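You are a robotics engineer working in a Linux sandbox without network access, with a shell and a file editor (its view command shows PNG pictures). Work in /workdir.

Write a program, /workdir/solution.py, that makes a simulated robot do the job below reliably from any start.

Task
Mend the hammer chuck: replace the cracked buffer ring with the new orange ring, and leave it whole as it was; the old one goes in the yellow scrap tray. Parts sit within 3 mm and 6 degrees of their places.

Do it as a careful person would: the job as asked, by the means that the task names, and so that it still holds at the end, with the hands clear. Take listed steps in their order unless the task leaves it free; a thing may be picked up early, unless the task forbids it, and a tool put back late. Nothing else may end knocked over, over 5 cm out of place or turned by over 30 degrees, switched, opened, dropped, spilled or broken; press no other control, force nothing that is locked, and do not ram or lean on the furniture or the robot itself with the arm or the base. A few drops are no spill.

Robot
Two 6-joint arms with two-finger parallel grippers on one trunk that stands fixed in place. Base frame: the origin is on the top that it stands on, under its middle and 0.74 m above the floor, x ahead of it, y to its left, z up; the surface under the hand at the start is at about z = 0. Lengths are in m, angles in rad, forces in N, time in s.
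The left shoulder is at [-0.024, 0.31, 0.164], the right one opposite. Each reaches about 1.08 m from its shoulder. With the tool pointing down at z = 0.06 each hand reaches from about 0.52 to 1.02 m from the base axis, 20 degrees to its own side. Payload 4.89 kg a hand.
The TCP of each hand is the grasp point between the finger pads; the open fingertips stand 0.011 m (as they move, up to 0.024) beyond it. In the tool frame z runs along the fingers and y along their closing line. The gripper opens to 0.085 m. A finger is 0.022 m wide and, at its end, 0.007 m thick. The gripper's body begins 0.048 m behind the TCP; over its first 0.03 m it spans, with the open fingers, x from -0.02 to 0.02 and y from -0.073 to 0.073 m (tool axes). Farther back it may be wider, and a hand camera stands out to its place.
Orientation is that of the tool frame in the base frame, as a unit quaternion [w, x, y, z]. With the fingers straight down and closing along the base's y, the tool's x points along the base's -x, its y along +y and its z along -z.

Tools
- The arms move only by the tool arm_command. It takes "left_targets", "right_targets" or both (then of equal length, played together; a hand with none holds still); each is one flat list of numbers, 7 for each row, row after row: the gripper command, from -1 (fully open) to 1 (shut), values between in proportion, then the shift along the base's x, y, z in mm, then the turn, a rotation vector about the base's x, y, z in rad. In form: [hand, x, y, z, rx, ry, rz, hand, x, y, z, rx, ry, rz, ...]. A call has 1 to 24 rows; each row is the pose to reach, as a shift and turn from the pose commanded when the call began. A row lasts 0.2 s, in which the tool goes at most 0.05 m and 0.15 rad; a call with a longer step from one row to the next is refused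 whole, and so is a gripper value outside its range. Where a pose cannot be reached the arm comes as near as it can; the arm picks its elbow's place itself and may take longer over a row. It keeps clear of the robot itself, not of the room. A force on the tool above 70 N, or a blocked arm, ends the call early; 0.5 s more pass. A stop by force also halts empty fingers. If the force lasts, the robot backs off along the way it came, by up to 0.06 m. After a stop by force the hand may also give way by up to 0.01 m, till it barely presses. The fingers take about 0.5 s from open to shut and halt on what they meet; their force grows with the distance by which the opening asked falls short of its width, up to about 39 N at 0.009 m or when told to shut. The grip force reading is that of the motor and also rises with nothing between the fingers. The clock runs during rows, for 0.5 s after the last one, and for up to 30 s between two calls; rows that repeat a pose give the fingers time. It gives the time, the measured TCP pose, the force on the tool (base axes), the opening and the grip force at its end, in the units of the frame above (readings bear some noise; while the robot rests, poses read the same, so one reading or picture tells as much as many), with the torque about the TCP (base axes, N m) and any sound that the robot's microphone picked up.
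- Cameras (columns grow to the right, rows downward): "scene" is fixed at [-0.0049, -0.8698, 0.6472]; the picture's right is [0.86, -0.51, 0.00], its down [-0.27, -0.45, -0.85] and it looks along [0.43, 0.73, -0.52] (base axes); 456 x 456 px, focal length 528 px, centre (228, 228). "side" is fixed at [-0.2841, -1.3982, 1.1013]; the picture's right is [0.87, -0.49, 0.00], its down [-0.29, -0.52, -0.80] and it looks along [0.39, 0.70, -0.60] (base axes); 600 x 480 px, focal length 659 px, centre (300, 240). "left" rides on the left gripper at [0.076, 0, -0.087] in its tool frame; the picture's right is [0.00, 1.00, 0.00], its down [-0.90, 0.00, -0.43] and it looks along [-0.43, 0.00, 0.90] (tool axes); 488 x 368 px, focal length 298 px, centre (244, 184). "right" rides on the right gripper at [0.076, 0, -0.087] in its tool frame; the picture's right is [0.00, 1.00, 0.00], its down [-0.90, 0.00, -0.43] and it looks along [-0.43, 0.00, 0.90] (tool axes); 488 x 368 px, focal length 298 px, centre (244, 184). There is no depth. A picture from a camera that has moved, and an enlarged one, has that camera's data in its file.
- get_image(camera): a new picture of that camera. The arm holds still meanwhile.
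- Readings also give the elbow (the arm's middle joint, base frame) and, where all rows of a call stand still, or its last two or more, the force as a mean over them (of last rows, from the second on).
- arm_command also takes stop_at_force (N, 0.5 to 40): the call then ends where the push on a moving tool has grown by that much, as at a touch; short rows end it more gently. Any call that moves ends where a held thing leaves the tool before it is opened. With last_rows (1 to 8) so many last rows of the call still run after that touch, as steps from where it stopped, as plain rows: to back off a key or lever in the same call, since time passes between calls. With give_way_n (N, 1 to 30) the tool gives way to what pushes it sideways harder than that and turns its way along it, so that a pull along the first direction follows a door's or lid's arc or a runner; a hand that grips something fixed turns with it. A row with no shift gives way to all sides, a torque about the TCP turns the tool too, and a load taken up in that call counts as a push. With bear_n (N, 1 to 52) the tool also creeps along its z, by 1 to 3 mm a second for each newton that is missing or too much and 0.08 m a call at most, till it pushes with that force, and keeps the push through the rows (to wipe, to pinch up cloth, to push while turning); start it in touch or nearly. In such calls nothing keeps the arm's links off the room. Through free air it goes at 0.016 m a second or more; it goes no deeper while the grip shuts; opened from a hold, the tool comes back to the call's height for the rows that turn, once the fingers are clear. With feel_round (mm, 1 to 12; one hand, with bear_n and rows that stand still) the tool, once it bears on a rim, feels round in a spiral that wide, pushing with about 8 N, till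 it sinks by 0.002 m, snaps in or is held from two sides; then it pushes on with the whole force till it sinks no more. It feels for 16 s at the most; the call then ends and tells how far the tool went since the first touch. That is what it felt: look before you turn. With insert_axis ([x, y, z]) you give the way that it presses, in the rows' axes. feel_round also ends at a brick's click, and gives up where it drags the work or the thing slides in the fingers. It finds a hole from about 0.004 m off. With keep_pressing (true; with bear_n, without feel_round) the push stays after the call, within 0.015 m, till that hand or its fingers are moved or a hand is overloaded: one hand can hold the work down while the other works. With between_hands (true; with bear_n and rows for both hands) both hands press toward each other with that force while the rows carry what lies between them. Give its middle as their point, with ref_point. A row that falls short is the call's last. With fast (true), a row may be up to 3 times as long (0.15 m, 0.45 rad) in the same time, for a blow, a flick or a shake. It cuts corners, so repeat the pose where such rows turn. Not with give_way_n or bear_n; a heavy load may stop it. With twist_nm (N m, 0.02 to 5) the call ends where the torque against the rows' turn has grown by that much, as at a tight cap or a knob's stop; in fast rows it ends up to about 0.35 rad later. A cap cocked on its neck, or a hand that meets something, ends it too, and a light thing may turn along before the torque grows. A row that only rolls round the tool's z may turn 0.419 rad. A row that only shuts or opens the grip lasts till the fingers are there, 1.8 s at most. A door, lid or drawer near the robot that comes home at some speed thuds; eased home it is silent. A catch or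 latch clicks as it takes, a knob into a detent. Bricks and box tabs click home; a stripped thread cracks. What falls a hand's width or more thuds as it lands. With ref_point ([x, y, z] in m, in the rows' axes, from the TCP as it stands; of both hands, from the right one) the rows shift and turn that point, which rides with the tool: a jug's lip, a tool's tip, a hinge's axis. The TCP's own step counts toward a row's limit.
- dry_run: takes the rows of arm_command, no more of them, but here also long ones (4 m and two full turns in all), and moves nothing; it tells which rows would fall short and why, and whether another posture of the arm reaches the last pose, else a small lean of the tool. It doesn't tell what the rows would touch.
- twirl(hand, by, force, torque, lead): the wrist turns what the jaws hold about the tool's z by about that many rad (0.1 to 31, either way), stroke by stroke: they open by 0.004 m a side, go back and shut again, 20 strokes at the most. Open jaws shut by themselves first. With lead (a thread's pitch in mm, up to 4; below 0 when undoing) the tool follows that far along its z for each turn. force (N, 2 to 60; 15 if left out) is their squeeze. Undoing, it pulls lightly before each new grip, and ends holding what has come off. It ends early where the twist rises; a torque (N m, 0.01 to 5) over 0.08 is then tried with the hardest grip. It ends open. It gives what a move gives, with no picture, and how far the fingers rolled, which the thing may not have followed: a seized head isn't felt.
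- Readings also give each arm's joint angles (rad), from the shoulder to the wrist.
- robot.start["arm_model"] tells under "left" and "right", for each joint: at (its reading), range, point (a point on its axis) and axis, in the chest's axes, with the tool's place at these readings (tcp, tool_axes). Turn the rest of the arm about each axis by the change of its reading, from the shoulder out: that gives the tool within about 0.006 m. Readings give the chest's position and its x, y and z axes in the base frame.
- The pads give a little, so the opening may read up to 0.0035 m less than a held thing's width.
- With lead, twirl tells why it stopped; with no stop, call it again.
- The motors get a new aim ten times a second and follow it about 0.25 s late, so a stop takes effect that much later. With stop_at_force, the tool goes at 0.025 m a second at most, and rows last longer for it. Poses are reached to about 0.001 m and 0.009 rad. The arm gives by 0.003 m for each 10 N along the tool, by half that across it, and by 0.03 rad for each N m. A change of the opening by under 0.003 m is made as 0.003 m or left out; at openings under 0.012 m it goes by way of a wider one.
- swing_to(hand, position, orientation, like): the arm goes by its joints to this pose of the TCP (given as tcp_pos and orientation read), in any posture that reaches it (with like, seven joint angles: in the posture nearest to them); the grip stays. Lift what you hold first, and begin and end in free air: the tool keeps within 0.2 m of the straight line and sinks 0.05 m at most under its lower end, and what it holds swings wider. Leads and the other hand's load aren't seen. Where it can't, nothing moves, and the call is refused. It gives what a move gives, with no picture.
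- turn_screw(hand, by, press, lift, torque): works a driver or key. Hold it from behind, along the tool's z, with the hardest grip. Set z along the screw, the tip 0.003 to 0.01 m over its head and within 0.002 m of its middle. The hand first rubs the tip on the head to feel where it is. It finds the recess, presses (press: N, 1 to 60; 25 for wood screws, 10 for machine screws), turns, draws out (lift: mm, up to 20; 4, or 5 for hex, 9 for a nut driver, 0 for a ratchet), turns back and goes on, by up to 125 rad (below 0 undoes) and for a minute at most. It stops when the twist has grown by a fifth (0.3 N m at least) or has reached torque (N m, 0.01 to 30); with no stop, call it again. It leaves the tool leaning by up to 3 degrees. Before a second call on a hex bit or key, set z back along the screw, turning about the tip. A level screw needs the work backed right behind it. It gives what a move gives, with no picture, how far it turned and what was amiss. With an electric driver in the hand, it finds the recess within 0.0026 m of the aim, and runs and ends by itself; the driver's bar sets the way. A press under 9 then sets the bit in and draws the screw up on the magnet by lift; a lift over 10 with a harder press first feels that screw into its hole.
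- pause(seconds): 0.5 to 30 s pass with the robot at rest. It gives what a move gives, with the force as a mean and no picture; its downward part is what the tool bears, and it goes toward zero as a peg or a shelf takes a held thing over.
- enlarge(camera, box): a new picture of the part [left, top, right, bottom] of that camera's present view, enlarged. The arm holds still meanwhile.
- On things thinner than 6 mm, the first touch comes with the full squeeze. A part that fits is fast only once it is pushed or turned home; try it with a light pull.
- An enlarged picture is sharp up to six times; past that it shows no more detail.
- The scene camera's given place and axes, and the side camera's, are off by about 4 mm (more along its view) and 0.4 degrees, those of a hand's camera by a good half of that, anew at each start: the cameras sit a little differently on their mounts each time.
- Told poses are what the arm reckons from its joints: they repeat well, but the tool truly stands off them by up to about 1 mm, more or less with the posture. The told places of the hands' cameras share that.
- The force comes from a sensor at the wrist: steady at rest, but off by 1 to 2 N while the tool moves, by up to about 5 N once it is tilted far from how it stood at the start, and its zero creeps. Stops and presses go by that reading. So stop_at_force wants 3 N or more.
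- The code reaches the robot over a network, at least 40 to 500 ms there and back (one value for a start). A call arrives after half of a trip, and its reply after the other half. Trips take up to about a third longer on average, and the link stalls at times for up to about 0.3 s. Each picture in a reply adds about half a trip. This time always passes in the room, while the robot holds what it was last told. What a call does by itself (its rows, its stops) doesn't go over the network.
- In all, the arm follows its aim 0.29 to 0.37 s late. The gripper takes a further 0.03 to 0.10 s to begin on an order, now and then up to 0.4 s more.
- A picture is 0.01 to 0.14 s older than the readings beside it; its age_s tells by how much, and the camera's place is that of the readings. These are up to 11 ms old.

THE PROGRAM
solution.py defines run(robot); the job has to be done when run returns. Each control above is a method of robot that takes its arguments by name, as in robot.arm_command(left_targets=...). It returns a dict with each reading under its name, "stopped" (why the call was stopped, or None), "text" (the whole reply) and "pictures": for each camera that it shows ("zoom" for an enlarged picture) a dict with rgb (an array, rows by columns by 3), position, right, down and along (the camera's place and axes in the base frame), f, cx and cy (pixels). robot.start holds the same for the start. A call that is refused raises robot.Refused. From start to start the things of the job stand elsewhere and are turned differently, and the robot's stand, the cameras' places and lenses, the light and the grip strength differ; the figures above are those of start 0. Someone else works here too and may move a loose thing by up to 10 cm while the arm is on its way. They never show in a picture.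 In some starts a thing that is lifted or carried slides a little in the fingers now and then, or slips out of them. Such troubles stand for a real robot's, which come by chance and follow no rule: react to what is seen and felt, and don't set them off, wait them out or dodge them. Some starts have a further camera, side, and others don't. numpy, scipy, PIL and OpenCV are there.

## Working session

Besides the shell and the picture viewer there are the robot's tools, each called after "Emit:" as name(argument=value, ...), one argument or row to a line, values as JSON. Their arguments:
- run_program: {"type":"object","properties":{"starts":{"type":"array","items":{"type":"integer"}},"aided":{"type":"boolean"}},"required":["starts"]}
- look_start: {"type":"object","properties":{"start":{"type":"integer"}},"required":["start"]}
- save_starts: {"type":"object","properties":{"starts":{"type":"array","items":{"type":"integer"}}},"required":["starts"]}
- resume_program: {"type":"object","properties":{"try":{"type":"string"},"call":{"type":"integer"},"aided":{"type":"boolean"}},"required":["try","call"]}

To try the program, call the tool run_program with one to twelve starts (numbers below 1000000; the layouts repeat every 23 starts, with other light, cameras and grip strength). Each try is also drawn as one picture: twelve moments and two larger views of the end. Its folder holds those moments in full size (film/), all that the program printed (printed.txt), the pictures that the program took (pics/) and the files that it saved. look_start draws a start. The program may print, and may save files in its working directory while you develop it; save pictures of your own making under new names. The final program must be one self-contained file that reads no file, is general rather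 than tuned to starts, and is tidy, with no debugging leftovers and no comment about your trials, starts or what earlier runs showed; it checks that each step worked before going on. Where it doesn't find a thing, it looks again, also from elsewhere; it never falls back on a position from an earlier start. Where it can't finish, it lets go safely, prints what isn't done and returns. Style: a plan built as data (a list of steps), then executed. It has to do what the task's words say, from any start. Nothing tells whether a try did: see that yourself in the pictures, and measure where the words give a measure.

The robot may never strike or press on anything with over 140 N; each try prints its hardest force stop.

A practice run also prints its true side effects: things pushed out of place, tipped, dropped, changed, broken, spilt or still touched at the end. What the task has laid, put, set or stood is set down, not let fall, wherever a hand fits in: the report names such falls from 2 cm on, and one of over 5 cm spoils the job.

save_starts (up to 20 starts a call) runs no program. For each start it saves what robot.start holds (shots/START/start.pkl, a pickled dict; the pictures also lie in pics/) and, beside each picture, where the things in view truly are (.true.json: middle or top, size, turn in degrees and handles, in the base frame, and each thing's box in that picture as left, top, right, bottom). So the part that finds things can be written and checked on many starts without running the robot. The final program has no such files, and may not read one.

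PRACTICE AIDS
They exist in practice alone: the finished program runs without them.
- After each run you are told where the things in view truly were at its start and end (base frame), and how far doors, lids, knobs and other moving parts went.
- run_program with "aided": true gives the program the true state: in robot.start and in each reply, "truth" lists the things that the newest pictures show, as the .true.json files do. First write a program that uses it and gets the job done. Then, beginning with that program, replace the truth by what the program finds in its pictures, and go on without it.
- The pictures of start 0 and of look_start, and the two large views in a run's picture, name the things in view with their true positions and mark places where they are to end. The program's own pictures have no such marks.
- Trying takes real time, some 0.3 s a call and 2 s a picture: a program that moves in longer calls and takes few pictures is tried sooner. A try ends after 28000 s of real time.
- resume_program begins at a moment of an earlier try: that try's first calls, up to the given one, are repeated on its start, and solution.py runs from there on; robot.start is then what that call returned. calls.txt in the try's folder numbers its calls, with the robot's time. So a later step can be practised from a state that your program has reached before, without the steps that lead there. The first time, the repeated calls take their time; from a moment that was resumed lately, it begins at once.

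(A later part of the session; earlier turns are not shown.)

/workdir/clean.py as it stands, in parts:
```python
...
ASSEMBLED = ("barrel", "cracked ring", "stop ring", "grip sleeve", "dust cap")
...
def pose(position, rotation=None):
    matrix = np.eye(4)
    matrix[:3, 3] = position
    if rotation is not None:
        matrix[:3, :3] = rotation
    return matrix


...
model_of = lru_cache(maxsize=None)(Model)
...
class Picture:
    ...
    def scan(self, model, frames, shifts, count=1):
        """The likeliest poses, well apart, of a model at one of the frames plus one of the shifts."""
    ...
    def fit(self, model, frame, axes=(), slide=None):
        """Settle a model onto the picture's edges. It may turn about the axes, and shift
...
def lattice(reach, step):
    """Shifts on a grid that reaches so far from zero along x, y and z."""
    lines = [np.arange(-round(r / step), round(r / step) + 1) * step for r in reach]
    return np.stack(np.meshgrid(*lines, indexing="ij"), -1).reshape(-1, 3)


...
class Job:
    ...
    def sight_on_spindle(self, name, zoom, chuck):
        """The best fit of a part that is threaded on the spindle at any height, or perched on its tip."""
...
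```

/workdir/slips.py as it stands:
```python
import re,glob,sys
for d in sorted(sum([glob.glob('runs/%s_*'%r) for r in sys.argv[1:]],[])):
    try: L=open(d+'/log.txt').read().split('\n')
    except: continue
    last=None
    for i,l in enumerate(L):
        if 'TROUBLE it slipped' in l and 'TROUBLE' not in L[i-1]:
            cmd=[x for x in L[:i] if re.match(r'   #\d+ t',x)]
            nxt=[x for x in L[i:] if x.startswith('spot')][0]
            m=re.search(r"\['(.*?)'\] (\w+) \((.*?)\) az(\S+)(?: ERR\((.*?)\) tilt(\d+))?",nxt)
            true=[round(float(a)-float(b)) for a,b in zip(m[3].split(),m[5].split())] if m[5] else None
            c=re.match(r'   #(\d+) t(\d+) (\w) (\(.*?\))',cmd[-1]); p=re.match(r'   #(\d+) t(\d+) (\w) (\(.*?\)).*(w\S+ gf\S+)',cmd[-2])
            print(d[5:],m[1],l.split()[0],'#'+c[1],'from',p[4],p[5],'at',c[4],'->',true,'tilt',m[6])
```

Emit:
run_program(
  starts=[61,62,63,64,65,66,67,68,69,70,71,72],
)

```text
start 61: the program ran to its end; ended at 543 s after 336 calls; force stops 0; side effects: none; picture: runs/043_start61/film.png
truly, at the start (base frame, m): hammer nose barrel middle [0.345, -0.323, 0.064], turned -32.0 degrees; orange ring middle [0.357, -0.54, 0.007], turned 118.0 degrees; grey grip sleeve middle [0.345, -0.323, 0.083], turned -32.0 degrees; black dust cap middle [0.345, -0.323, 0.12], turned -32.0 degrees; scrap tray top [0.471, -0.52, 0.004], turned -90.0 degrees; hammer chuck leaflet middle [0.633, -0.359, 0.133], turned -90.0 degrees; yellow scrap tray middle [0.471, -0.52, 0.015], turned -90.0 degrees; upper drill shell middle [0.392, -0.032, 0.012], turned -90.0 degrees; drill battery middle [0.259, 0.015, 0.024], turned -90.0 degrees; grey terminal block middle [0.491, 0.065, 0.015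], turned -90.0 degrees; green control board middle [0.491, 0.125, 0.016], turned -90.0 degrees; lower drill shell middle [0.337, 0.166, 0.018], turned -90.0 degrees; blue capacitor middle [0.491, 0.18, 0.015], turned -90.0 degrees; short bronze ring gear middle [0.416, -0.75, 0.007], turned -90.0 degrees; cordless drill leaflet middle [0.637, 0.195, 0.133], turned -90.0 degrees; tall black ring gear middle [0.326, -0.75, 0.01], turned -90.0 degrees
truly, at the end (base frame, m): hammer nose barrel middle [0.344, -0.323, 0.064], turned -34.0 degrees; orange ring middle [0.344, -0.324, 0.069], turned 112.0 degrees; grey grip sleeve middle [0.344, -0.323, 0.083], turned -32.0 degrees; black dust cap middle [0.344, -0.323, 0.12], turned -34.0 degrees; cracked buffer ring middle [0.471, -0.52, 0.011], turned -123.0 degrees; scrap tray top [0.471, -0.52, 0.004], turned -90.0 degrees; drill motor middle [0.494, 0.26, 0.018], turned -90.0 degrees; cordless drill leaflet middle [0.637, 0.195, 0.133], turned -90.0 degrees; blue capacitor middle [0.491, 0.18, 0.015], turned -90.0 degrees; lower drill shell middle [0.337, 0.166, 0.018], turned -90.0 degrees; green control board middle [0.491, 0.125, 0.016], turned -90.0 degrees; hammer chuck leaflet middle [0.633, -0.359, 0.133], turned -90.0 degrees; grey terminal block middle [0.491, 0.065, 0.015], turned -90.0 degrees; yellow scrap tray middle [0.471, -0.52, 0.015], turned -90.0 degrees; trigger switch middle [0.251, 0.388, 0.016], turned -90.0 degrees; upper drill shell middle [0.392, -0.032, 0.012], turned -90.0 degrees
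stop ring: it is no longer under the hand
dust cap: it slipped out of the fingers
dust cap: it slipped out of the fingers
The chuck is mended and the cracked ring lies in the scrap tray.

start 62: the program ran to its end; ended at 632 s after 361 calls; force stops 0; side effects: none; picture: runs/043_start62/film.png
truly, at the start (base frame, m): hammer nose barrel middle [0.397, -0.281, 0.064], turned -51.0 degrees; orange ring middle [0.314, -0.502, 0.007], turned 141.0 degrees; grey grip sleeve middle [0.397, -0.281, 0.083], turned -51.0 degrees; black dust cap middle [0.397, -0.281, 0.12], turned -51.0 degrees; scrap tray top [0.471, -0.52, 0.004], turned -90.0 degrees; hammer chuck leaflet middle [0.644, -0.385, 0.133], turned -90.0 degrees; yellow scrap tray middle [0.471, -0.52, 0.015], turned -90.0 degrees; gearbox end cover middle [0.503, -0.75, 0.008], turned -90.0 degrees; upper drill shell middle [0.392, -0.032, 0.012], turned -90.0 degrees; grey terminal block middle [0.491, 0.065, 0.015], turned -90.0 degrees; short bronze ring gear middle [0.416, -0.75, 0.007], turned -90.0 degrees; green control board middle [0.491, 0.125, 0.016], turned -90.0 degrees; cordless drill leaflet middle [0.637, 0.195, 0.133], turned -90.0 degrees; tall black ring gear middle [0.326, -0.75, 0.01], turned -90.0 degrees; blue capacitor middle [0.491, 0.18, 0.015], turned -90.0 degrees; drill battery middle [0.259, 0.015, 0.024], turned -90.0 degrees
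truly, at the end (base frame, m): hammer nose barrel middle [0.397, -0.281, 0.064], turned -51.0 degrees; orange ring middle [0.397, -0.281, 0.069], turned 142.0 degrees; grey grip sleeve middle [0.397, -0.281, 0.083], turned -23.0 degrees; black dust cap middle [0.397, -0.281, 0.12], turned -51.0 degrees; cracked buffer ring middle [0.473, -0.519, 0.011], turned -142.0 degrees; scrap tray top [0.471, -0.52, 0.004], turned -90.0 degrees; drill motor middle [0.494, 0.26, 0.018], turned -90.0 degrees; cordless drill leaflet middle [0.637, 0.195, 0.133], turned -90.0 degrees; blue capacitor middle [0.491, 0.18, 0.015], turned -90.0 degrees; hammer chuck leaflet middle [0.644, -0.385, 0.133], turned -90.0 degrees; lower drill shell middle [0.337, 0.166, 0.018], turned -90.0 degrees; green control board middle [0.491, 0.125, 0.016], turned -90.0 degrees; upper drill shell middle [0.392, -0.032, 0.012], turned -90.0 degrees; grey terminal block middle [0.491, 0.065, 0.015], turned -90.0 degrees; yellow scrap tray middle [0.471, -0.52, 0.015], turned -90.0 degrees; drill battery middle [0.259, 0.015, 0.024], turned -90.0 degrees
orange ring: it sits badly in the fingers
grip sleeve: stopped in row 3 (right hand): it sank and bears again, or is held from two sides; the commanded pose is now the measured one
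The chuck is mended and the cracked ring lies in the scrap tray.

start 63: the program ran to its end; ended at 536 s after 327 calls; force stops 0; side effects: none; picture: runs/043_start63/film.png
truly, at the start (base frame, m): hammer nose barrel middle [0.407, -0.355, 0.064], turned -123.0 degrees; orange ring middle [0.295, -0.233, 0.007], turned -47.0 degrees; grey grip sleeve middle [0.407, -0.355, 0.083], turned -123.0 degrees; black dust cap middle [0.407, -0.355, 0.12], turned -123.0 degrees; scrap tray top [0.255, -0.417, 0.004], turned 163.0 degrees; hammer chuck leaflet middle [0.628, -0.141, 0.133], turned -91.0 degrees; short bronze ring gear middle [0.416, -0.6, 0.007], turned -90.0 degrees; tall black ring gear middle [0.326, -0.6, 0.01], turned -90.0 degrees; gearbox end cover middle [0.503, -0.6, 0.008], turned -90.0 degrees; upper drill shell middle [0.392, 0.118, 0.012], turned -90.0 degrees; gearbox housing middle [0.336, -0.72, 0.038], turned -90.0 degrees; large ball bearing middle [0.426, -0.73, 0.005], turned -90.0 degrees; yellow scrap tray middle [0.255, -0.417, 0.015], turned 163.0 degrees; grey terminal block middle [0.491, 0.215, 0.015], turned -90.0 degrees
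truly, at the end (base frame, m): hammer nose barrel middle [0.408, -0.355, 0.064], turned -123.0 degrees; orange ring middle [0.408, -0.356, 0.069], turned -51.0 degrees; grey grip sleeve middle [0.408, -0.355, 0.083], turned -124.0 degrees; black dust cap middle [0.408, -0.355, 0.12], turned -124.0 degrees; cracked buffer ring middle [0.256, -0.418, 0.011], turned 8.0 degrees; scrap tray top [0.255, -0.417, 0.004], turned 163.0 degrees; yellow scrap tray middle [0.255, -0.417, 0.015], turned 163.0 degrees; hammer chuck leaflet middle [0.628, -0.141, 0.133], turned -91.0 degrees; short bronze ring gear middle [0.416, -0.6, 0.007], turned -90.0 degrees; tall black ring gear middle [0.326, -0.6, 0.01], turned -90.0 degrees
dust cap: the dust cap is not where it was
dust cap: the dust cap is not where it was
dust cap: the dust cap is not where it was
The chuck is mended and the cracked ring lies in the scrap tray.

start 64: the program ran to its end; ended at 467 s after 296 calls; force stops 0; side effects: none; picture: runs/043_start64/film.png
truly, at the start (base frame, m): hammer nose barrel middle [0.332, -0.213, 0.064], turned -110.0 degrees; orange ring middle [0.243, -0.375, 0.007], turned -72.0 degrees; grey grip sleeve middle [0.332, -0.213, 0.083], turned -110.0 degrees; black dust cap middle [0.332, -0.213, 0.12], turned -110.0 degrees; scrap tray top [0.383, -0.361, 0.004], turned 25.0 degrees; gearbox end cover middle [0.503, -0.6, 0.008], turned -90.0 degrees; short bronze ring gear middle [0.416, -0.6, 0.007], turned -90.0 degrees; upper drill shell middle [0.392, 0.118, 0.012], turned -90.0 degrees; hammer chuck leaflet middle [0.603, -0.202, 0.133], turned -97.0 degrees; tall black ring gear middle [0.326, -0.6, 0.01], turned -90.0 degrees; yellow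 scrap tray middle [0.383, -0.361, 0.015], turned 25.0 degrees; large ball bearing middle [0.426, -0.73, 0.005], turned -90.0 degrees; grey terminal block middle [0.491, 0.215, 0.015], turned -90.0 degrees; gearbox housing middle [0.336, -0.72, 0.038], turned -90.0 degrees; green control board middle [0.491, 0.275, 0.016], turned -90.0 degrees; mixer gearbox leaflet middle [0.648, -0.845, 0.133], turned -90.0 degrees
truly, at the end (base frame, m): hammer nose barrel middle [0.332, -0.213, 0.064], turned -110.0 degrees; orange ring middle [0.332, -0.214, 0.069], turned -69.0 degrees; grey grip sleeve middle [0.332, -0.213, 0.083], turned -109.0 degrees; black dust cap middle [0.332, -0.213, 0.12], turned -110.0 degrees; cracked buffer ring middle [0.385, -0.362, 0.011], turned 155.0 degrees; scrap tray top [0.383, -0.361, 0.004], turned 25.0 degrees; yellow scrap tray middle [0.383, -0.361, 0.015], turned 25.0 degrees; hammer chuck leaflet middle [0.603, -0.202, 0.133], turned -97.0 degrees
The chuck is mended and the cracked ring lies in the scrap tray.

start 65: the program ran to its end; ended at 417 s after 300 calls; force stops 0; side effects: none; picture: runs/043_start65/film.png
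truly, at the start (base frame, m): hammer nose barrel middle [0.305, -0.387, 0.064], turned -72.0 degrees; orange ring middle [0.42, -0.334, 0.007], turned 70.0 degrees; grey grip sleeve middle [0.305, -0.387, 0.083], turned -72.0 degrees; black dust cap middle [0.305, -0.387, 0.12], turned -72.0 degrees; scrap tray top [0.471, -0.52, 0.004], turned -90.0 degrees; grey terminal block middle [0.491, 0.065, 0.015], turned -90.0 degrees; upper drill shell middle [0.392, -0.032, 0.012], turned -90.0 degrees; cordless drill leaflet middle [0.637, 0.195, 0.133], turned -90.0 degrees; green control board middle [0.491, 0.125, 0.016], turned -90.0 degrees; blue capacitor middle [0.491, 0.18, 0.015], turned -90.0 degrees; gearbox housing middle [0.336, -0.87, 0.038], turned -90.0 degrees; tall black ring gear middle [0.326, -0.75, 0.01], turned -90.0 degrees; lower drill shell middle [0.337, 0.166, 0.018], turned -90.0 degrees; drill battery middle [0.259, 0.015, 0.024], turned -90.0 degrees; drill motor middle [0.494, 0.26, 0.018], turned -90.0 degrees; hammer chuck leaflet middle [0.637, -0.402, 0.133], turned -88.0 degrees
truly, at the end (base frame, m): hammer nose barrel middle [0.304, -0.386, 0.064], turned -72.0 degrees; orange ring middle [0.304, -0.386, 0.069], turned 68.0 degrees; grey grip sleeve middle [0.305, -0.387, 0.083], turned -72.0 degrees; black dust cap middle [0.304, -0.386, 0.12], turned -72.0 degrees; cracked buffer ring middle [0.47, -0.52, 0.011], turned -132.0 degrees; scrap tray top [0.471, -0.52, 0.004], turned -90.0 degrees; drill motor middle [0.494, 0.26, 0.018], turned -90.0 degrees; cordless drill leaflet middle [0.637, 0.195, 0.133], turned -90.0 degrees; blue capacitor middle [0.491, 0.18, 0.015], turned -90.0 degrees; lower drill shell middle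 [0.337, 0.166, 0.018], turned -90.0 degrees; green control board middle [0.491, 0.125, 0.016], turned -90.0 degrees; yellow scrap tray middle [0.471, -0.52, 0.015], turned -90.0 degrees; grey terminal block middle [0.491, 0.065, 0.015], turned -90.0 degrees; hammer chuck leaflet middle [0.637, -0.402, 0.133], turned -88.0 degrees; drill battery middle [0.259, 0.015, 0.024], turned -90.0 degrees; upper drill shell middle [0.392, -0.032, 0.012], turned -90.0 degrees
The chuck is mended and the cracked ring lies in the scrap tray.

start 66: the program ran to its end; ended at 484 s after 317 calls; force stops 0; side effects: none; picture: runs/043_start66/film.png
truly, at the start (base frame, m): hammer nose barrel middle [0.433, -0.182, 0.064], turned -116.0 degrees; orange ring middle [0.227, -0.353, 0.007], turned -141.0 degrees; grey grip sleeve middle [0.433, -0.182, 0.083], turned -116.0 degrees; black dust cap middle [0.433, -0.182, 0.12], turned -116.0 degrees; scrap tray top [0.471, -0.37, 0.004], turned -90.0 degrees; upper drill shell middle [0.392, 0.118, 0.012], turned -90.0 degrees; tall black ring gear middle [0.326, -0.6, 0.01], turned -90.0 degrees; short bronze ring gear middle [0.416, -0.6, 0.007], turned -90.0 degrees; hammer chuck leaflet middle [0.64, -0.23, 0.133], turned -90.0 degrees; gearbox housing middle [0.336, -0.72, 0.038], turned -90.0 degrees; gearbox end cover middle [0.503, -0.6, 0.008], turned -90.0 degrees; drill battery middle [0.259, 0.165, 0.024], turned -90.0 degrees; large ball bearing middle [0.426, -0.73, 0.005], turned -90.0 degrees; yellow scrap tray middle [0.471, -0.37, 0.015], turned -90.0 degrees; grey terminal block middle [0.491, 0.215, 0.015], turned -90.0 degrees
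truly, at the end (base frame, m): hammer nose barrel middle [0.433, -0.182, 0.064], turned -116.0 degrees; orange ring middle [0.433, -0.183, 0.069], turned -137.0 degrees; grey grip sleeve middle [0.433, -0.183, 0.083], turned -116.0 degrees; black dust cap middle [0.433, -0.182, 0.12], turned -115.0 degrees; cracked buffer ring middle [0.469, -0.368, 0.011], turned 82.0 degrees; scrap tray top [0.471, -0.37, 0.004], turned -90.0 degrees; hammer chuck leaflet middle [0.64, -0.23, 0.133], turned -90.0 degrees; yellow scrap tray middle [0.471, -0.37, 0.015], turned -90.0 degrees; upper drill shell middle [0.392, 0.118, 0.012], turned -90.0 degrees
orange ring: it is no longer under the hand
orange ring: it is not seen between the fingers
The chuck is mended and the cracked ring lies in the scrap tray.

start 67: the program ran to its end; ended at 491 s after 299 calls; force stops 0; side effects: none; picture: runs/043_start67/film.png
truly, at the start (base frame, m): hammer nose barrel middle [0.334, -0.184, 0.064], turned -137.0 degrees; orange ring middle [0.258, -0.422, 0.007], turned -131.0 degrees; grey grip sleeve middle [0.334, -0.184, 0.083], turned -137.0 degrees; black dust cap middle [0.334, -0.184, 0.12], turned -137.0 degrees; scrap tray top [0.375, -0.337, 0.004], turned 12.0 degrees; short bronze ring gear middle [0.416, -0.6, 0.007], turned -90.0 degrees; tall black ring gear middle [0.326, -0.6, 0.01], turned -90.0 degrees; gearbox end cover middle [0.503, -0.6, 0.008], turned -90.0 degrees; gearbox housing middle [0.336, -0.72, 0.038], turned -90.0 degrees; large ball bearing middle [0.426, -0.73, 0.005], turned -90.0 degrees; hammer chuck leaflet middle [0.578, -0.189, 0.133], turned -92.0 degrees; upper drill shell middle [0.392, 0.118, 0.012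], turned -90.0 degrees; yellow scrap tray middle [0.375, -0.337, 0.015], turned 12.0 degrees; mixer gearbox leaflet middle [0.648, -0.845, 0.133], turned -90.0 degrees; drill battery middle [0.259, 0.165, 0.024], turned -90.0 degrees; grey terminal block middle [0.491, 0.215, 0.015], turned -90.0 degrees
truly, at the end (base frame, m): hammer nose barrel middle [0.334, -0.184, 0.064], turned -137.0 degrees; orange ring middle [0.334, -0.184, 0.069], turned -129.0 degrees; grey grip sleeve middle [0.334, -0.184, 0.083], turned -137.0 degrees; black dust cap middle [0.334, -0.184, 0.12], turned -137.0 degrees; cracked buffer ring middle [0.376, -0.337, 0.011], turned -125.0 degrees; scrap tray top [0.375, -0.337, 0.004], turned 12.0 degrees; hammer chuck leaflet middle [0.578, -0.189, 0.133], turned -92.0 degrees; yellow scrap tray middle [0.375, -0.337, 0.015], turned 12.0 degrees; upper drill shell middle [0.392, 0.118, 0.012], turned -90.0 degrees
dust cap: the dust cap is not where it was
orange ring: it is not seen between the fingers
The chuck is mended and the cracked ring lies in the scrap tray.

start 68: the program ran to its end; ended at 3747 s after 687 calls; force stops 0; side effects: none; picture: runs/043_start68/film.png
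truly, at the start (base frame, m): hammer nose barrel middle [0.425, -0.115, 0.064], turned -108.0 degrees; orange ring middle [0.265, -0.407, 0.007], turned 33.0 degrees; grey grip sleeve middle [0.425, -0.115, 0.083], turned -108.0 degrees; black dust cap middle [0.425, -0.115, 0.12], turned -108.0 degrees; scrap tray top [0.428, -0.333, 0.004], turned 147.0 degrees; gearbox end cover middle [0.503, -0.6, 0.008], turned -90.0 degrees; upper drill shell middle [0.392, 0.118, 0.012], turned -90.0 degrees; hammer chuck leaflet middle [0.629, -0.247, 0.133], turned -87.0 degrees; short bronze ring gear middle [0.416, -0.6, 0.007], turned -90.0 degrees; yellow scrap tray middle [0.428, -0.333, 0.015], turned 147.0 degrees; drill battery middle [0.259, 0.165, 0.024], turned -90.0 degrees; mixer gearbox leaflet middle [0.648, -0.845, 0.133], turned -90.0 degrees; tall black ring gear middle [0.326, -0.6, 0.01], turned -90.0 degrees; large ball bearing middle [0.426, -0.73, 0.005], turned -90.0 degrees; grey terminal block middle [0.491, 0.215, 0.015], turned -90.0 degrees; gearbox housing middle [0.336, -0.72, 0.038], turned -90.0 degrees
truly, at the end (base frame, m): hammer nose barrel middle [0.425, -0.115, 0.064], turned -108.0 degrees; orange ring middle [0.265, -0.407, 0.007], turned 33.0 degrees; bronze stop ring middle [0.426, -0.115, 0.081], turned -108.0 degrees; grey grip sleeve middle [0.004, -0.181, 0.029], turned 25.0 degrees; black dust cap middle [0.319, -0.186, 0.012], turned -108.0 degrees; cracked buffer ring middle [0.426, -0.115, 0.069], turned -108.0 degrees; scrap tray top [0.428, -0.333, 0.004], turned 147.0 degrees; hammer chuck leaflet middle [0.629, -0.247, 0.133], turned -87.0 degrees; green control board middle [0.491, 0.275, 0.016], turned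 -90.0 degrees; grey terminal block middle [0.491, 0.215, 0.015], turned -90.0 degrees; lower drill shell middle [0.337, 0.316, 0.018], turned -90.0 degrees; cordless drill leaflet middle [0.637, 0.345, 0.133], turned -90.0 degrees; blue capacitor middle [0.491, 0.33, 0.015], turned -90.0 degrees; yellow scrap tray middle [0.428, -0.333, 0.015], turned 147.0 degrees; upper drill shell middle [0.392, 0.118, 0.012], turned -90.0 degrees; drill battery middle [0.259, 0.165, 0.024], turned -90.0 degrees
dust cap: the dust cap is not where it was
grip sleeve: it slipped out of the fingers
grip sleeve: the grip sleeve is not where it was
grip sleeve: the grip sleeve is not where it was
grip sleeve: the grip sleeve is not where it was
grip sleeve: the grip sleeve is not where it was
grip sleeve: the grip sleeve is not where it was
grip sleeve: the grip sleeve is not where it was
grip sleeve: the grip sleeve is not where it was
grip sleeve: the grip sleeve is not where it was
grip sleeve: the grip sleeve is not where it was
grip sleeve: the grip sleeve is not where it was
grip sleeve: the grip sleeve is not where it was
grip sleeve: the grip sleeve is not where it was
grip sleeve: the grip sleeve is not where it was
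grip sleeve: the grip sleeve is not where it was
grip sleeve: the grip sleeve is not where it was
grip sleeve: the grip sleeve is not where it was
grip sleeve: the grip sleeve is not where it was
grip sleeve: the grip sleeve is not where it was
grip sleeve: the grip sleeve is not where it was
Stopped: the grip sleeve could not be brought to the bench. Not done: grip sleeve to the bench, stop ring to the bench, cracked ring to the tray, orange ring to the spindle, stop ring to the spindle, grip sleeve to the spindle, dust cap to the spindle

start 69: the program ran to its end; ended at 453 s after 294 calls; force stops 0; side effects: none; picture: runs/043_start69/film.png
truly, at the start (base frame, m): hammer nose barrel middle [0.394, -0.145, 0.064], turned -63.0 degrees; orange ring middle [0.321, -0.308, 0.007], turned 14.0 degrees; grey grip sleeve middle [0.394, -0.145, 0.083], turned -63.0 degrees; black dust cap middle [0.394, -0.145, 0.12], turned -63.0 degrees; scrap tray top [0.471, -0.37, 0.004], turned -90.0 degrees; upper drill shell middle [0.392, 0.118, 0.012], turned -90.0 degrees; hammer chuck leaflet middle [0.64, -0.2, 0.133], turned -93.0 degrees; gearbox end cover middle [0.503, -0.6, 0.008], turned -90.0 degrees; short bronze ring gear middle [0.416, -0.6, 0.007], turned -90.0 degrees; grey terminal block middle [0.491, 0.215, 0.015], turned -90.0 degrees; yellow scrap tray middle [0.471, -0.37, 0.015], turned -90.0 degrees; drill battery middle [0.259, 0.165, 0.024], turned -90.0 degrees; tall black ring gear middle [0.326, -0.6, 0.01], turned -90.0 degrees; green control board middle [0.491, 0.275, 0.016], turned -90.0 degrees; large ball bearing middle [0.426, -0.73, 0.005], turned -90.0 degrees; mixer gearbox leaflet middle [0.648, -0.845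, 0.133], turned -90.0 degrees
truly, at the end (base frame, m): hammer nose barrel middle [0.394, -0.145, 0.064], turned -63.0 degrees; orange ring middle [0.394, -0.145, 0.069], turned 15.0 degrees; grey grip sleeve middle [0.394, -0.145, 0.083], turned -62.0 degrees; black dust cap middle [0.394, -0.145, 0.12], turned -67.0 degrees; cracked buffer ring middle [0.47, -0.371, 0.011], turned 161.0 degrees; scrap tray top [0.471, -0.37, 0.004], turned -90.0 degrees; hammer chuck leaflet middle [0.64, -0.2, 0.133], turned -93.0 degrees; green control board middle [0.491, 0.275, 0.016], turned -90.0 degrees; grey terminal block middle [0.491, 0.215, 0.015], turned -90.0 degrees; lower drill shell middle [0.337, 0.316, 0.018], turned -90.0 degrees; cordless drill leaflet middle [0.637, 0.345, 0.133], turned -90.0 degrees; blue capacitor middle [0.491, 0.33, 0.015], turned -90.0 degrees; upper drill shell middle [0.392, 0.118, 0.012], turned -90.0 degrees; drill battery middle [0.259, 0.165, 0.024], turned -90.0 degrees; drill motor middle [0.494, 0.41, 0.018], turned -90.0 degrees; yellow scrap tray middle [0.471, -0.37, 0.015], turned -90.0 degrees
dust cap: it slipped out of the fingers
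The chuck is mended and the cracked ring lies in the scrap tray.

start 70: the program ran to its end; ended at 480 s after 286 calls; force stops 0; side effects: none; picture: runs/043_start70/film.png
truly, at the start (base frame, m): hammer nose barrel middle [0.205, -0.333, 0.064], turned -35.0 degrees; orange ring middle [0.399, -0.225, 0.007], turned 86.0 degrees; grey grip sleeve middle [0.205, -0.333, 0.083], turned -35.0 degrees; black dust cap middle [0.205, -0.333, 0.12], turned -35.0 degrees; scrap tray top [0.471, -0.37, 0.004], turned -90.0 degrees; upper drill shell middle [0.392, 0.118, 0.012], turned -90.0 degrees; hammer chuck leaflet middle [0.629, -0.239, 0.133], turned -90.0 degrees; grey terminal block middle [0.491, 0.215, 0.015], turned -90.0 degrees; tall black ring gear middle [0.326, -0.6, 0.01], turned -90.0 degrees; drill battery middle [0.259, 0.165, 0.024], turned -90.0 degrees; gearbox housing middle [0.336, -0.72, 0.038], turned -90.0 degrees; green control board middle [0.491, 0.275, 0.016], turned -90.0 degrees; short bronze ring gear middle [0.416, -0.6, 0.007], turned -90.0 degrees; lower drill shell middle [0.337, 0.316, 0.018], turned -90.0 degrees; yellow scrap tray middle [0.471, -0.37, 0.015], turned -90.0 degrees; blue capacitor middle [0.491, 0.33, 0.015], turned -90.0 degrees
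truly, at the end (base frame, m): hammer nose barrel middle [0.206, -0.332, 0.064], turned -35.0 degrees; orange ring middle [0.206, -0.332, 0.069], turned 159.0 degrees; grey grip sleeve middle [0.206, -0.333, 0.083], turned -97.0 degrees; black dust cap middle [0.206, -0.332, 0.12], turned 24.0 degrees; cracked buffer ring middle [0.471, -0.369, 0.011], turned 172.0 degrees; scrap tray top [0.472, -0.37, 0.004], turned -90.0 degrees; tall black ring gear middle [0.326, -0.6, 0.01], turned -90.0 degrees; gearbox housing middle [0.336, -0.72, 0.038], turned -90.0 degrees; yellow scrap tray middle [0.472, -0.37, 0.015], turned -90.0 degrees; short bronze ring gear middle [0.416, -0.6, 0.007], turned -90.0 degrees; large ball bearing middle [0.426, -0.73, 0.005], turned -90.0 degrees
The chuck is mended and the cracked ring lies in the scrap tray.

start 71: the program ran to its end; ended at 444 s after 290 calls; force stops 0; side effects: none; picture: runs/043_start71/film.png
truly, at the start (base frame, m): hammer nose barrel middle [0.417, -0.155, 0.064], turned -93.0 degrees; orange ring middle [0.347, -0.302, 0.007], turned 60.0 degrees; grey grip sleeve middle [0.417, -0.155, 0.083], turned -93.0 degrees; black dust cap middle [0.417, -0.155, 0.12], turned -93.0 degrees; scrap tray top [0.471, -0.37, 0.004], turned -90.0 degrees; hammer chuck leaflet middle [0.638, -0.232, 0.133], turned -91.0 degrees; gearbox end cover middle [0.503, -0.6, 0.008], turned -90.0 degrees; short bronze ring gear middle [0.416, -0.6, 0.007], turned -90.0 degrees; yellow scrap tray middle [0.471, -0.37, 0.015], turned -90.0 degrees; upper drill shell middle [0.392, 0.118, 0.012], turned -90.0 degrees; tall black ring gear middle [0.326, -0.6, 0.01], turned -90.0 degrees; grey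 terminal block middle [0.491, 0.215, 0.015], turned -90.0 degrees; large ball bearing middle [0.426, -0.73, 0.005], turned -90.0 degrees; mixer gearbox leaflet middle [0.648, -0.845, 0.133], turned -90.0 degrees; gearbox housing middle [0.336, -0.72, 0.038], turned -90.0 degrees; green control board middle [0.491, 0.275, 0.016], turned -90.0 degrees
truly, at the end (base frame, m): hammer nose barrel middle [0.417, -0.156, 0.064], turned -94.0 degrees; orange ring middle [0.417, -0.156, 0.069], turned 59.0 degrees; grey grip sleeve middle [0.417, -0.156, 0.083], turned -94.0 degrees; black dust cap middle [0.417, -0.156, 0.12], turned -95.0 degrees; cracked buffer ring middle [0.472, -0.371, 0.011], turned 145.0 degrees; scrap tray top [0.471, -0.37, 0.004], turned -90.0 degrees; hammer chuck leaflet middle [0.638, -0.232, 0.133], turned -91.0 degrees; green control board middle [0.491, 0.275, 0.016], turned -90.0 degrees; grey terminal block middle [0.491, 0.215, 0.015], turned -90.0 degrees; lower drill shell middle [0.337, 0.316, 0.018], turned -90.0 degrees; cordless drill leaflet middle [0.637, 0.345, 0.133], turned -90.0 degrees; blue capacitor middle [0.491, 0.33, 0.015], turned -90.0 degrees; upper drill shell middle [0.392, 0.118, 0.012], turned -90.0 degrees; drill battery middle [0.259, 0.165, 0.024], turned -90.0 degrees; drill motor middle [0.494, 0.41, 0.018], turned -90.0 degrees; yellow scrap tray middle [0.471, -0.37, 0.015], turned -90.0 degrees
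The chuck is mended and the cracked ring lies in the scrap tray.

start 72: the program ran to its end; ended at 438 s after 318 calls; force stops 0; side effects: none; picture: runs/043_start72/film.png
truly, at the start (base frame, m): hammer nose barrel middle [0.381, -0.355, 0.064], turned -127.0 degrees; orange ring middle [0.36, -0.529, 0.007], turned -161.0 degrees; grey grip sleeve middle [0.381, -0.355, 0.083], turned -127.0 degrees; black dust cap middle [0.381, -0.355, 0.12], turned -127.0 degrees; scrap tray top [0.169, -0.598, 0.004], turned -174.0 degrees; upper drill shell middle [0.392, -0.082, 0.012], turned -90.0 degrees; drill battery middle [0.259, -0.035, 0.024], turned -90.0 degrees; grey terminal block middle [0.491, 0.015, 0.015], turned -90.0 degrees; lower drill shell middle [0.337, 0.116, 0.018], turned -90.0 degrees; green control board middle [0.491, 0.075, 0.016], turned -90.0 degrees; blue capacitor middle [0.491, 0.13, 0.015], turned -90.0 degrees; cordless drill leaflet middle [0.637, 0.145, 0.133], turned -90.0 degrees; hammer chuck leaflet middle [0.628, -0.346, 0.133], turned -90.0 degrees; drill motor middle [0.494, 0.21, 0.018], turned -90.0 degrees
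truly, at the end (base frame, m): hammer nose barrel middle [0.38, -0.355, 0.064], turned -127.0 degrees; orange ring middle [0.38, -0.355, 0.069], turned -159.0 degrees; grey grip sleeve middle [0.38, -0.355, 0.083], turned -128.0 degrees; black dust cap middle [0.38, -0.355, 0.12], turned -128.0 degrees; cracked buffer ring middle [0.169, -0.598, 0.011], turned 118.0 degrees; scrap tray top [0.169, -0.599, 0.004], turned -174.0 degrees; hammer chuck leaflet middle [0.628, -0.346, 0.133], turned -90.0 degrees; drill motor middle [0.494, 0.21, 0.018], turned -90.0 degrees; cordless drill leaflet middle [0.637, 0.145, 0.133], turned -90.0 degrees; blue capacitor middle [0.491, 0.13, 0.015], turned -90.0 degrees; lower drill shell middle [0.337, 0.116, 0.018], turned -90.0 degrees; green control board middle [0.491, 0.075, 0.016], turned -90.0 degrees; trigger switch middle [0.251, 0.338, 0.016], turned -90.0 degrees; upper drill shell middle [0.392, -0.082, 0.012], turned -90.0 degrees; grey terminal block middle [0.491, 0.015, 0.015], turned -90.0 degrees
stop ring: the fingers did not close on it
The chuck is mended and the cracked ring lies in the scrap tray.
```

View /workdir/runs/043_start68/film.png

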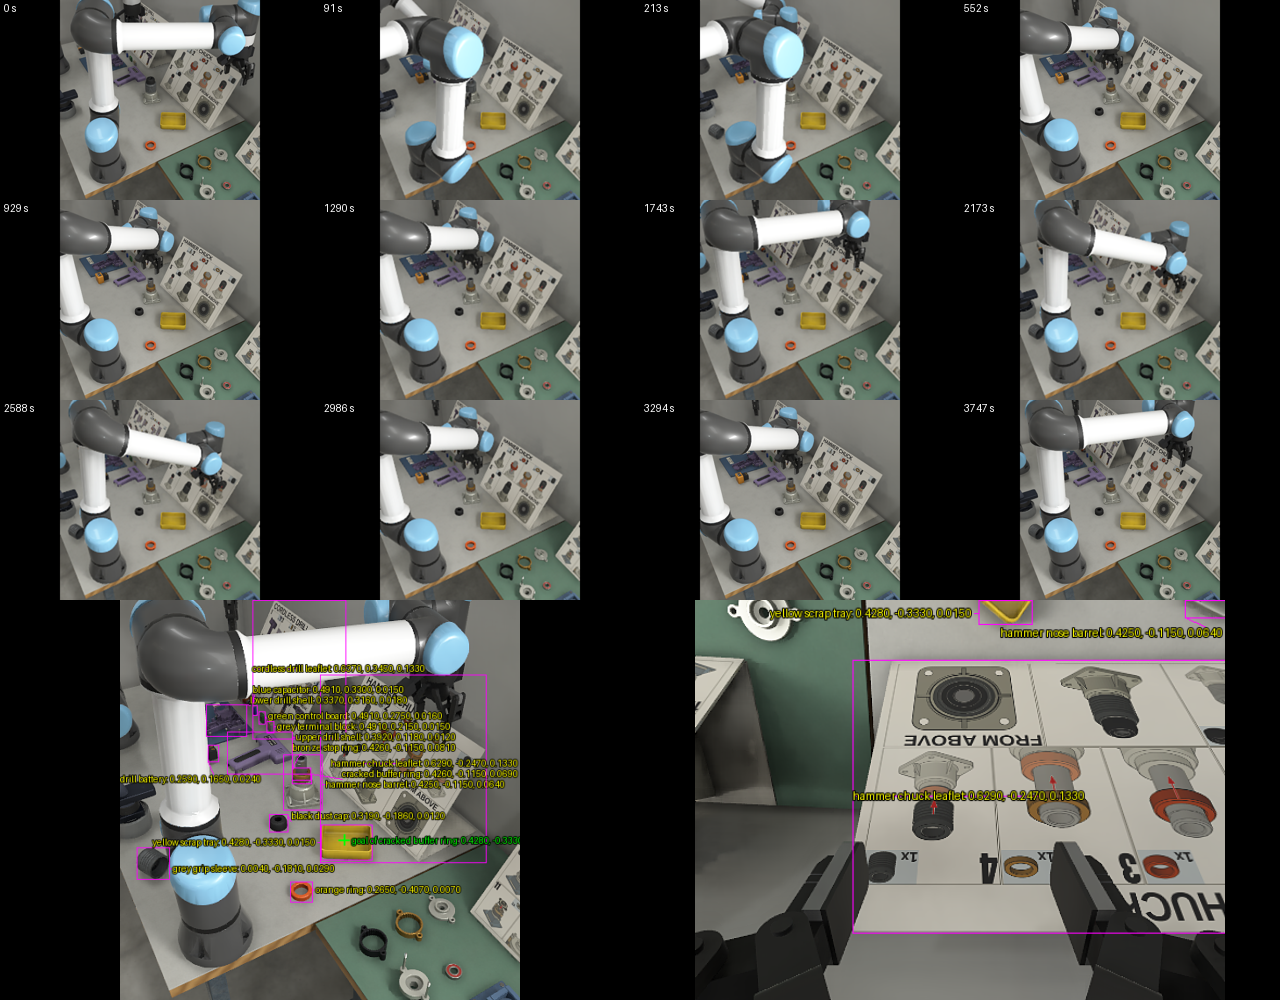

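```bash
cd /workdir; ls runs/043_start68/ ; ls runs/043_start68/pics | wc -l; sed -n '1,110p' runs/043_start68/calls.txt | awk '{printf "%s:%s:%s ", $1,$2,substr($4,1,5)}'; ls runs/043_start68/pics | grep png | head -90 | tr '\n' ' '
```

```text
calls.txt
film
film.png
pics
printed.txt
solution.py
1004
1:0.1:get_i 2:0.5:enlar 3:0.8:enlar 4:1.1:enlar 5:1.4:get_i 6:1.9:enlar 7:2.2:enlar 8:2.6:enlar 9:2.9:get_i 10:3.8:enlar 11:4.5:enlar 12:5.0:enlar 13:11.0:arm_c 14:16.2:arm_c 15:17.4:arm_c 16:17.5:dry_r 17:21.0:arm_c 18:21.0:get_i 19:21.1:dry_r 20:24.4:arm_c 21:24.4:get_i 22:24.6:dry_r 23:26.4:arm_c 24:26.4:get_i 25:28.1:arm_c 26:28.1:dry_r 27:32.0:arm_c 28:32.1:get_i 29:32.2:enlar 30:32.4:get_i 31:32.5:enlar 32:32.8:get_i 33:32.9:enlar 34:34.5:arm_c 35:34.6:dry_r 36:36.9:arm_c 37:36.9:get_i 38:37.0:enlar 39:37.3:dry_r 40:39.2:arm_c 41:39.2:get_i 42:39.4:enlar 43:39.6:dry_r 44:42.9:arm_c 45:42.9:get_i 46:43.0:enlar 47:43.3:dry_r 48:46.6:arm_c 49:46.6:get_i 50:46.7:enlar 51:47.0:dry_r 52:52.2:arm_c 53:54.9:arm_c 54:54.9:get_i 55:55.0:enlar 56:55.3:dry_r 57:58.5:arm_c 58:58.6:get_i 59:58.7:enlar 60:59.0:dry_r 61:60.5:arm_c 62:60.5:get_i 63:60.6:enlar 64:62.0:arm_c 65:66.9:arm_c 66:68.3:arm_c 67:72.2:arm_c 68:73.2:arm_c 69:74.7:arm_c 70:74.7:get_i 71:74.8:enlar 72:75.7:dry_r 73:77.8:arm_c 74:77.8:get_i 75:79.5:arm_c 76:85.0:arm_c 77:89.9:arm_c 78:91.4:arm_c 79:95.6:arm_c 80:96.7:arm_c 81:97.7:arm_c 82:97.8:get_i 83:97.9:enlar 84:99.8:arm_c 85:100.0:dry_r 86:102.2:arm_c 87:102.2:get_i 88:102.3:enlar 89:103.8:arm_c 90:108.8:arm_c 91:110.3:arm_c 92:115.3:arm_c 93:115.4:get_i 94:115.5:enlar 95:116.2:dry_r 96:118.7:arm_c 97:118.8:get_i 98:120.5:arm_c 99:123.7:arm_c 100:126.0:arm_c 101:127.2:arm_c 102:128.9:arm_c 103:128.9:get_i 104:129.1:enlar 105:140.0:enlar 106:148.1:enlar 107:156.9:enlar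 108:170.5:arm_c 109:170.6:get_i 110:170.7:enlar 000_left.png 000_right.png 000_scene.png 000_side.png 001_scene.png 002_zoom.png 003_zoom.png 004_zoom.png 005_scene.png 006_zoom.png 007_zoom.png 008_zoom.png 009_scene.png 010_zoom.png 011_zoom.png 012_zoom.png 020_left.png 024_left.png 027_left.png 032_left.png 033_zoom.png 034_left.png 035_zoom.png 036_left.png 037_zoom.png 041_left.png 042_zoom.png 046_left.png 047_zoom.png 051_left.png 052_zoom.png 055_left.png 056_zoom.png 061_left.png 062_zoom.png 066_left.png 067_zoom.png 070_left.png 071_zoom.png 080_left.png 081_zoom.png 085_left.png 096_left.png 097_zoom.png 102_left.png 103_zoom.png 110_left.png 111_zoom.png 114_left.png 121_left.png 122_zoom.png 123_zoom.png 125_zoom.png 127_zoom.png 131_left.png 132_zoom.png 133_zoom.png 134_zoom.png 136_zoom.png 137_scene.png 138_zoom.png 139_zoom.png 141_zoom.png 148_right.png 149_zoom.png 150_zoom.png 151_zoom.png 153_zoom.png 158_right.png 159_zoom.png 160_zoom.png 161_zoom.png 163_zoom.png 166_right.png 167_zoom.png 168_zoom.png 169_zoom.png 171_zoom.png 174_right.png 175_zoom.png 176_zoom.png 177_zoom.png 178_zoom.png 180_scene.png 181_zoom.png 182_zoom.png 183_zoom.png 186_right.png 187_zoom.png 192_right.png 
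```

```bash
cd /workdir && python3 slips.py 032 033 039 040 2>&1 | cut -c1-170 | head -30; python3 - <<'EOF'
from PIL import Image,ImageDraw
import glob
fs=sorted(glob.glob('runs/043_start68/pics/*.png'))
pick=[f for f in fs if f.split('/')[-1][:3] in('114','121','131','137','148','158','166','174','180','186','187','192')]
S=300
M=Image.new('RGB',(1200,900))
for k,f in enumerate(pick):
    i=Image.open(f).convert('RGB'); i.thumbnail((S,S)); M.paste(i,(k%4*S,k//4*S)); ImageDraw.Draw(M).text((k%4*S+3,k//4*S+3),f.split('/')[-1],fill=(255,0,255))
M.save('m.png')
EOF
```

```text
032_start11 stop ring pick #102 from (298.7 -195.1 98.7) w46.9 gf23.3 at (298.2 -195.8 123.4) -> [333, 5, 81] tilt 0
032_start11 stop ring set_aside #161 from (160.1 -12.2 190.2) w29.7 gf23.3 at (312.5 6.3 191.1) -> [333, 5, 81] tilt 0
033_start2 stop ring pick #109 from (417.2 -154.8 99.1) w46.7 gf35.2 at (416.7 -155.0 156.6) -> [417, -155, 81] tilt 0
039_start32 orange ring pick #155 from (276.2 -336.1 22.6) w45.6 gf0.8 at (276.2 -336.3 53.2) -> [278, -336, 7] tilt 0
040_start51 stop ring pick #232 from (350.4 -475.3 23.0) w46.3 gf30.5 at (350.4 -475.2 91.3) -> [351, -481, 5] tilt 0
040_start56 dust cap set_aside #62 from (343.8 -193.8 189.6) w44.0 gf34.0 at (483.2 -152.5 190.4) -> [436, -91, 12] tilt 0
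040_start56 stop ring set_aside #103 from (342.9 -194.2 189.7) w46.8 gf36.0 at (337.8 -48.4 190.1) -> [286, -49, 5] tilt 0
040_start56 stop ring pick #192 from (285.7 -48.7 23.6) w46.8 gf35.4 at (285.5 -48.8 81.6) -> [287, -42, 5] tilt 0
```

View /workdir/m.png

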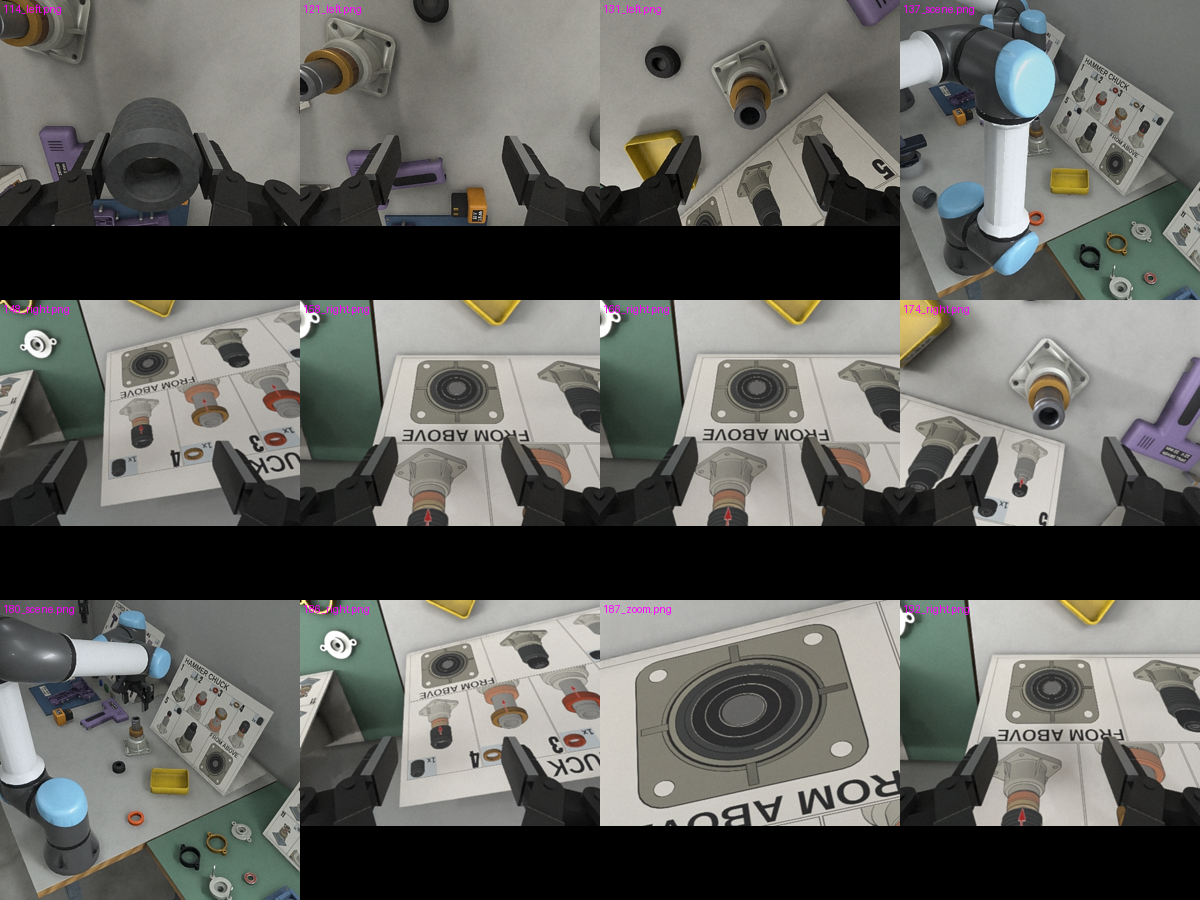

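```bash
cd /workdir && cat > off.py <<'EOF'
import json,glob,numpy as np
from PIL import Image,ImageDraw
exec(open('/workdir/clean.py').read())
def load(f,bench=None):
    j=json.load(open(f[:-4]+'.json')); j['rgb']=np.array(Image.open(f).convert('RGB'))
    return Picture(j,f.split('_')[-1][:-4],bench=bench)
def pairs(d):
    fs=sorted(glob.glob(d+'/pics/*.png')); full=None
    for f in fs:
        if 'zoom' in f: yield full,f
        else: full=f
def sheet(fs,n=4):
    S=1200//n; M=Image.new('RGB',(1200,S*((len(fs)+n-1)//n)))
    for k,f in enumerate(fs):
        i=Image.open(f).convert('RGB'); i.thumbnail((S,S)); M.paste(i,(k%n*S,k//n*S)); ImageDraw.Draw(M).text((k%n*S+3,k//n*S+3),f[9:],fill=(255,0,255))
    M.save('/workdir/m.png')
EOF
cat runs/043_start63/pics/0*_zoom.json | head -c 400; echo; cat > cap1.py <<'EOF'
exec(open('off.py').read())
show=[]
for d,b in (('043_start63',(.407,-.355)),('043_start67',(.334,-.184)),('043_start68',(.425,-.115))):
    k=0
    for full,z in pairs('runs/'+d):
        if 'scene' in full or 'side' in full: continue
        k+=1
        if k>7: break
        zoom=load(z,load(full).bench)
        model=model_of(ASSEMBLED[:-1],('dust cap',))
        g=zoom.scan(model,[pose([*b,0])],lattice((0.015,0.015,0),0.001)); c=g and zoom.fit(model,g[0])
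        if not c: print(d,z[-12:],'no chuck'); continue
        s=Job.sight_on_spindle(None,'dust cap',zoom,c.frame)
        print(d,z[-12:],'eye',(zoom.frame[:3,3]-[*b,0]).round(2),'chuck %.2f z%.1f'%(c.shape,1000*c.frame[2,3]),s and 'cap shape %.2f col %.2f z%.1f'%(s.shape,s.colour,1000*(s.frame[2,3]-c.frame[2,3])))
        if k in(1,) : show+= [full,z]
sheet(show,6)
EOF
python3 cap1.py
```

```text
{"position": [0.0953, 0.2475, 0.8588], "right": [-0.8893, -0.4572, 0.0], "down": [-0.3334, 0.6485, -0.6843], "along": [0.3129, -0.6086, -0.7292], "f": 2847.6, "cx": 236.7, "cy": 80.8, "age_s": 0.029}{"position": [0.0953, 0.2475, 0.8588], "right": [-0.8893, -0.4572, 0.0], "down": [-0.3334, 0.6485, -0.6843], "along": [0.3129, -0.6086, -0.7292], "f": 2777.3, "cx": 681.2, "cy": -45.0, "age_s": 0.045}{
043_start63 037_zoom.png eye [-0.08  0.    0.28] chuck 0.69 z9.5 cap shape 0.79 col 0.96 z107.1
043_start63 039_zoom.png eye [-0.08  0.    0.28] chuck 0.71 z9.6 cap shape 0.78 col 0.96 z107.2
043_start63 041_zoom.png eye [-0.08  0.    0.28] chuck 0.69 z8.0 cap shape 0.76 col 0.98 z108.4
043_start63 047_zoom.png eye [-0.06  0.04  0.28] chuck 0.72 z9.4 cap shape 0.80 col 0.95 z107.2
043_start63 049_zoom.png eye [-0.06  0.04  0.28] chuck 0.72 z9.3 cap shape 0.82 col 0.95 z107.2
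043_start63 051_zoom.png eye [-0.06  0.04  0.28] chuck 0.70 z9.3 cap shape 0.79 col 0.96 z107.2
043_start63 058_zoom.png eye [-0.03  0.06  0.28] chuck 0.72 z9.6 cap shape 0.76 col 0.94 z107.2
043_start67 032_zoom.png eye [-0.08 -0.    0.28] chuck 0.72 z6.6 cap shape 0.77 col 0.98 z108.8Traceback (most recent call last):
  File "/workdir/cap1.py", line 13, in <module>
    s=Job.sight_on_spindle(None,'dust cap',zoom,c.frame)
  File "<string>", line 812, in sight_on_spindle
AttributeError: 'NoneType' object has no attribute 'model'
```

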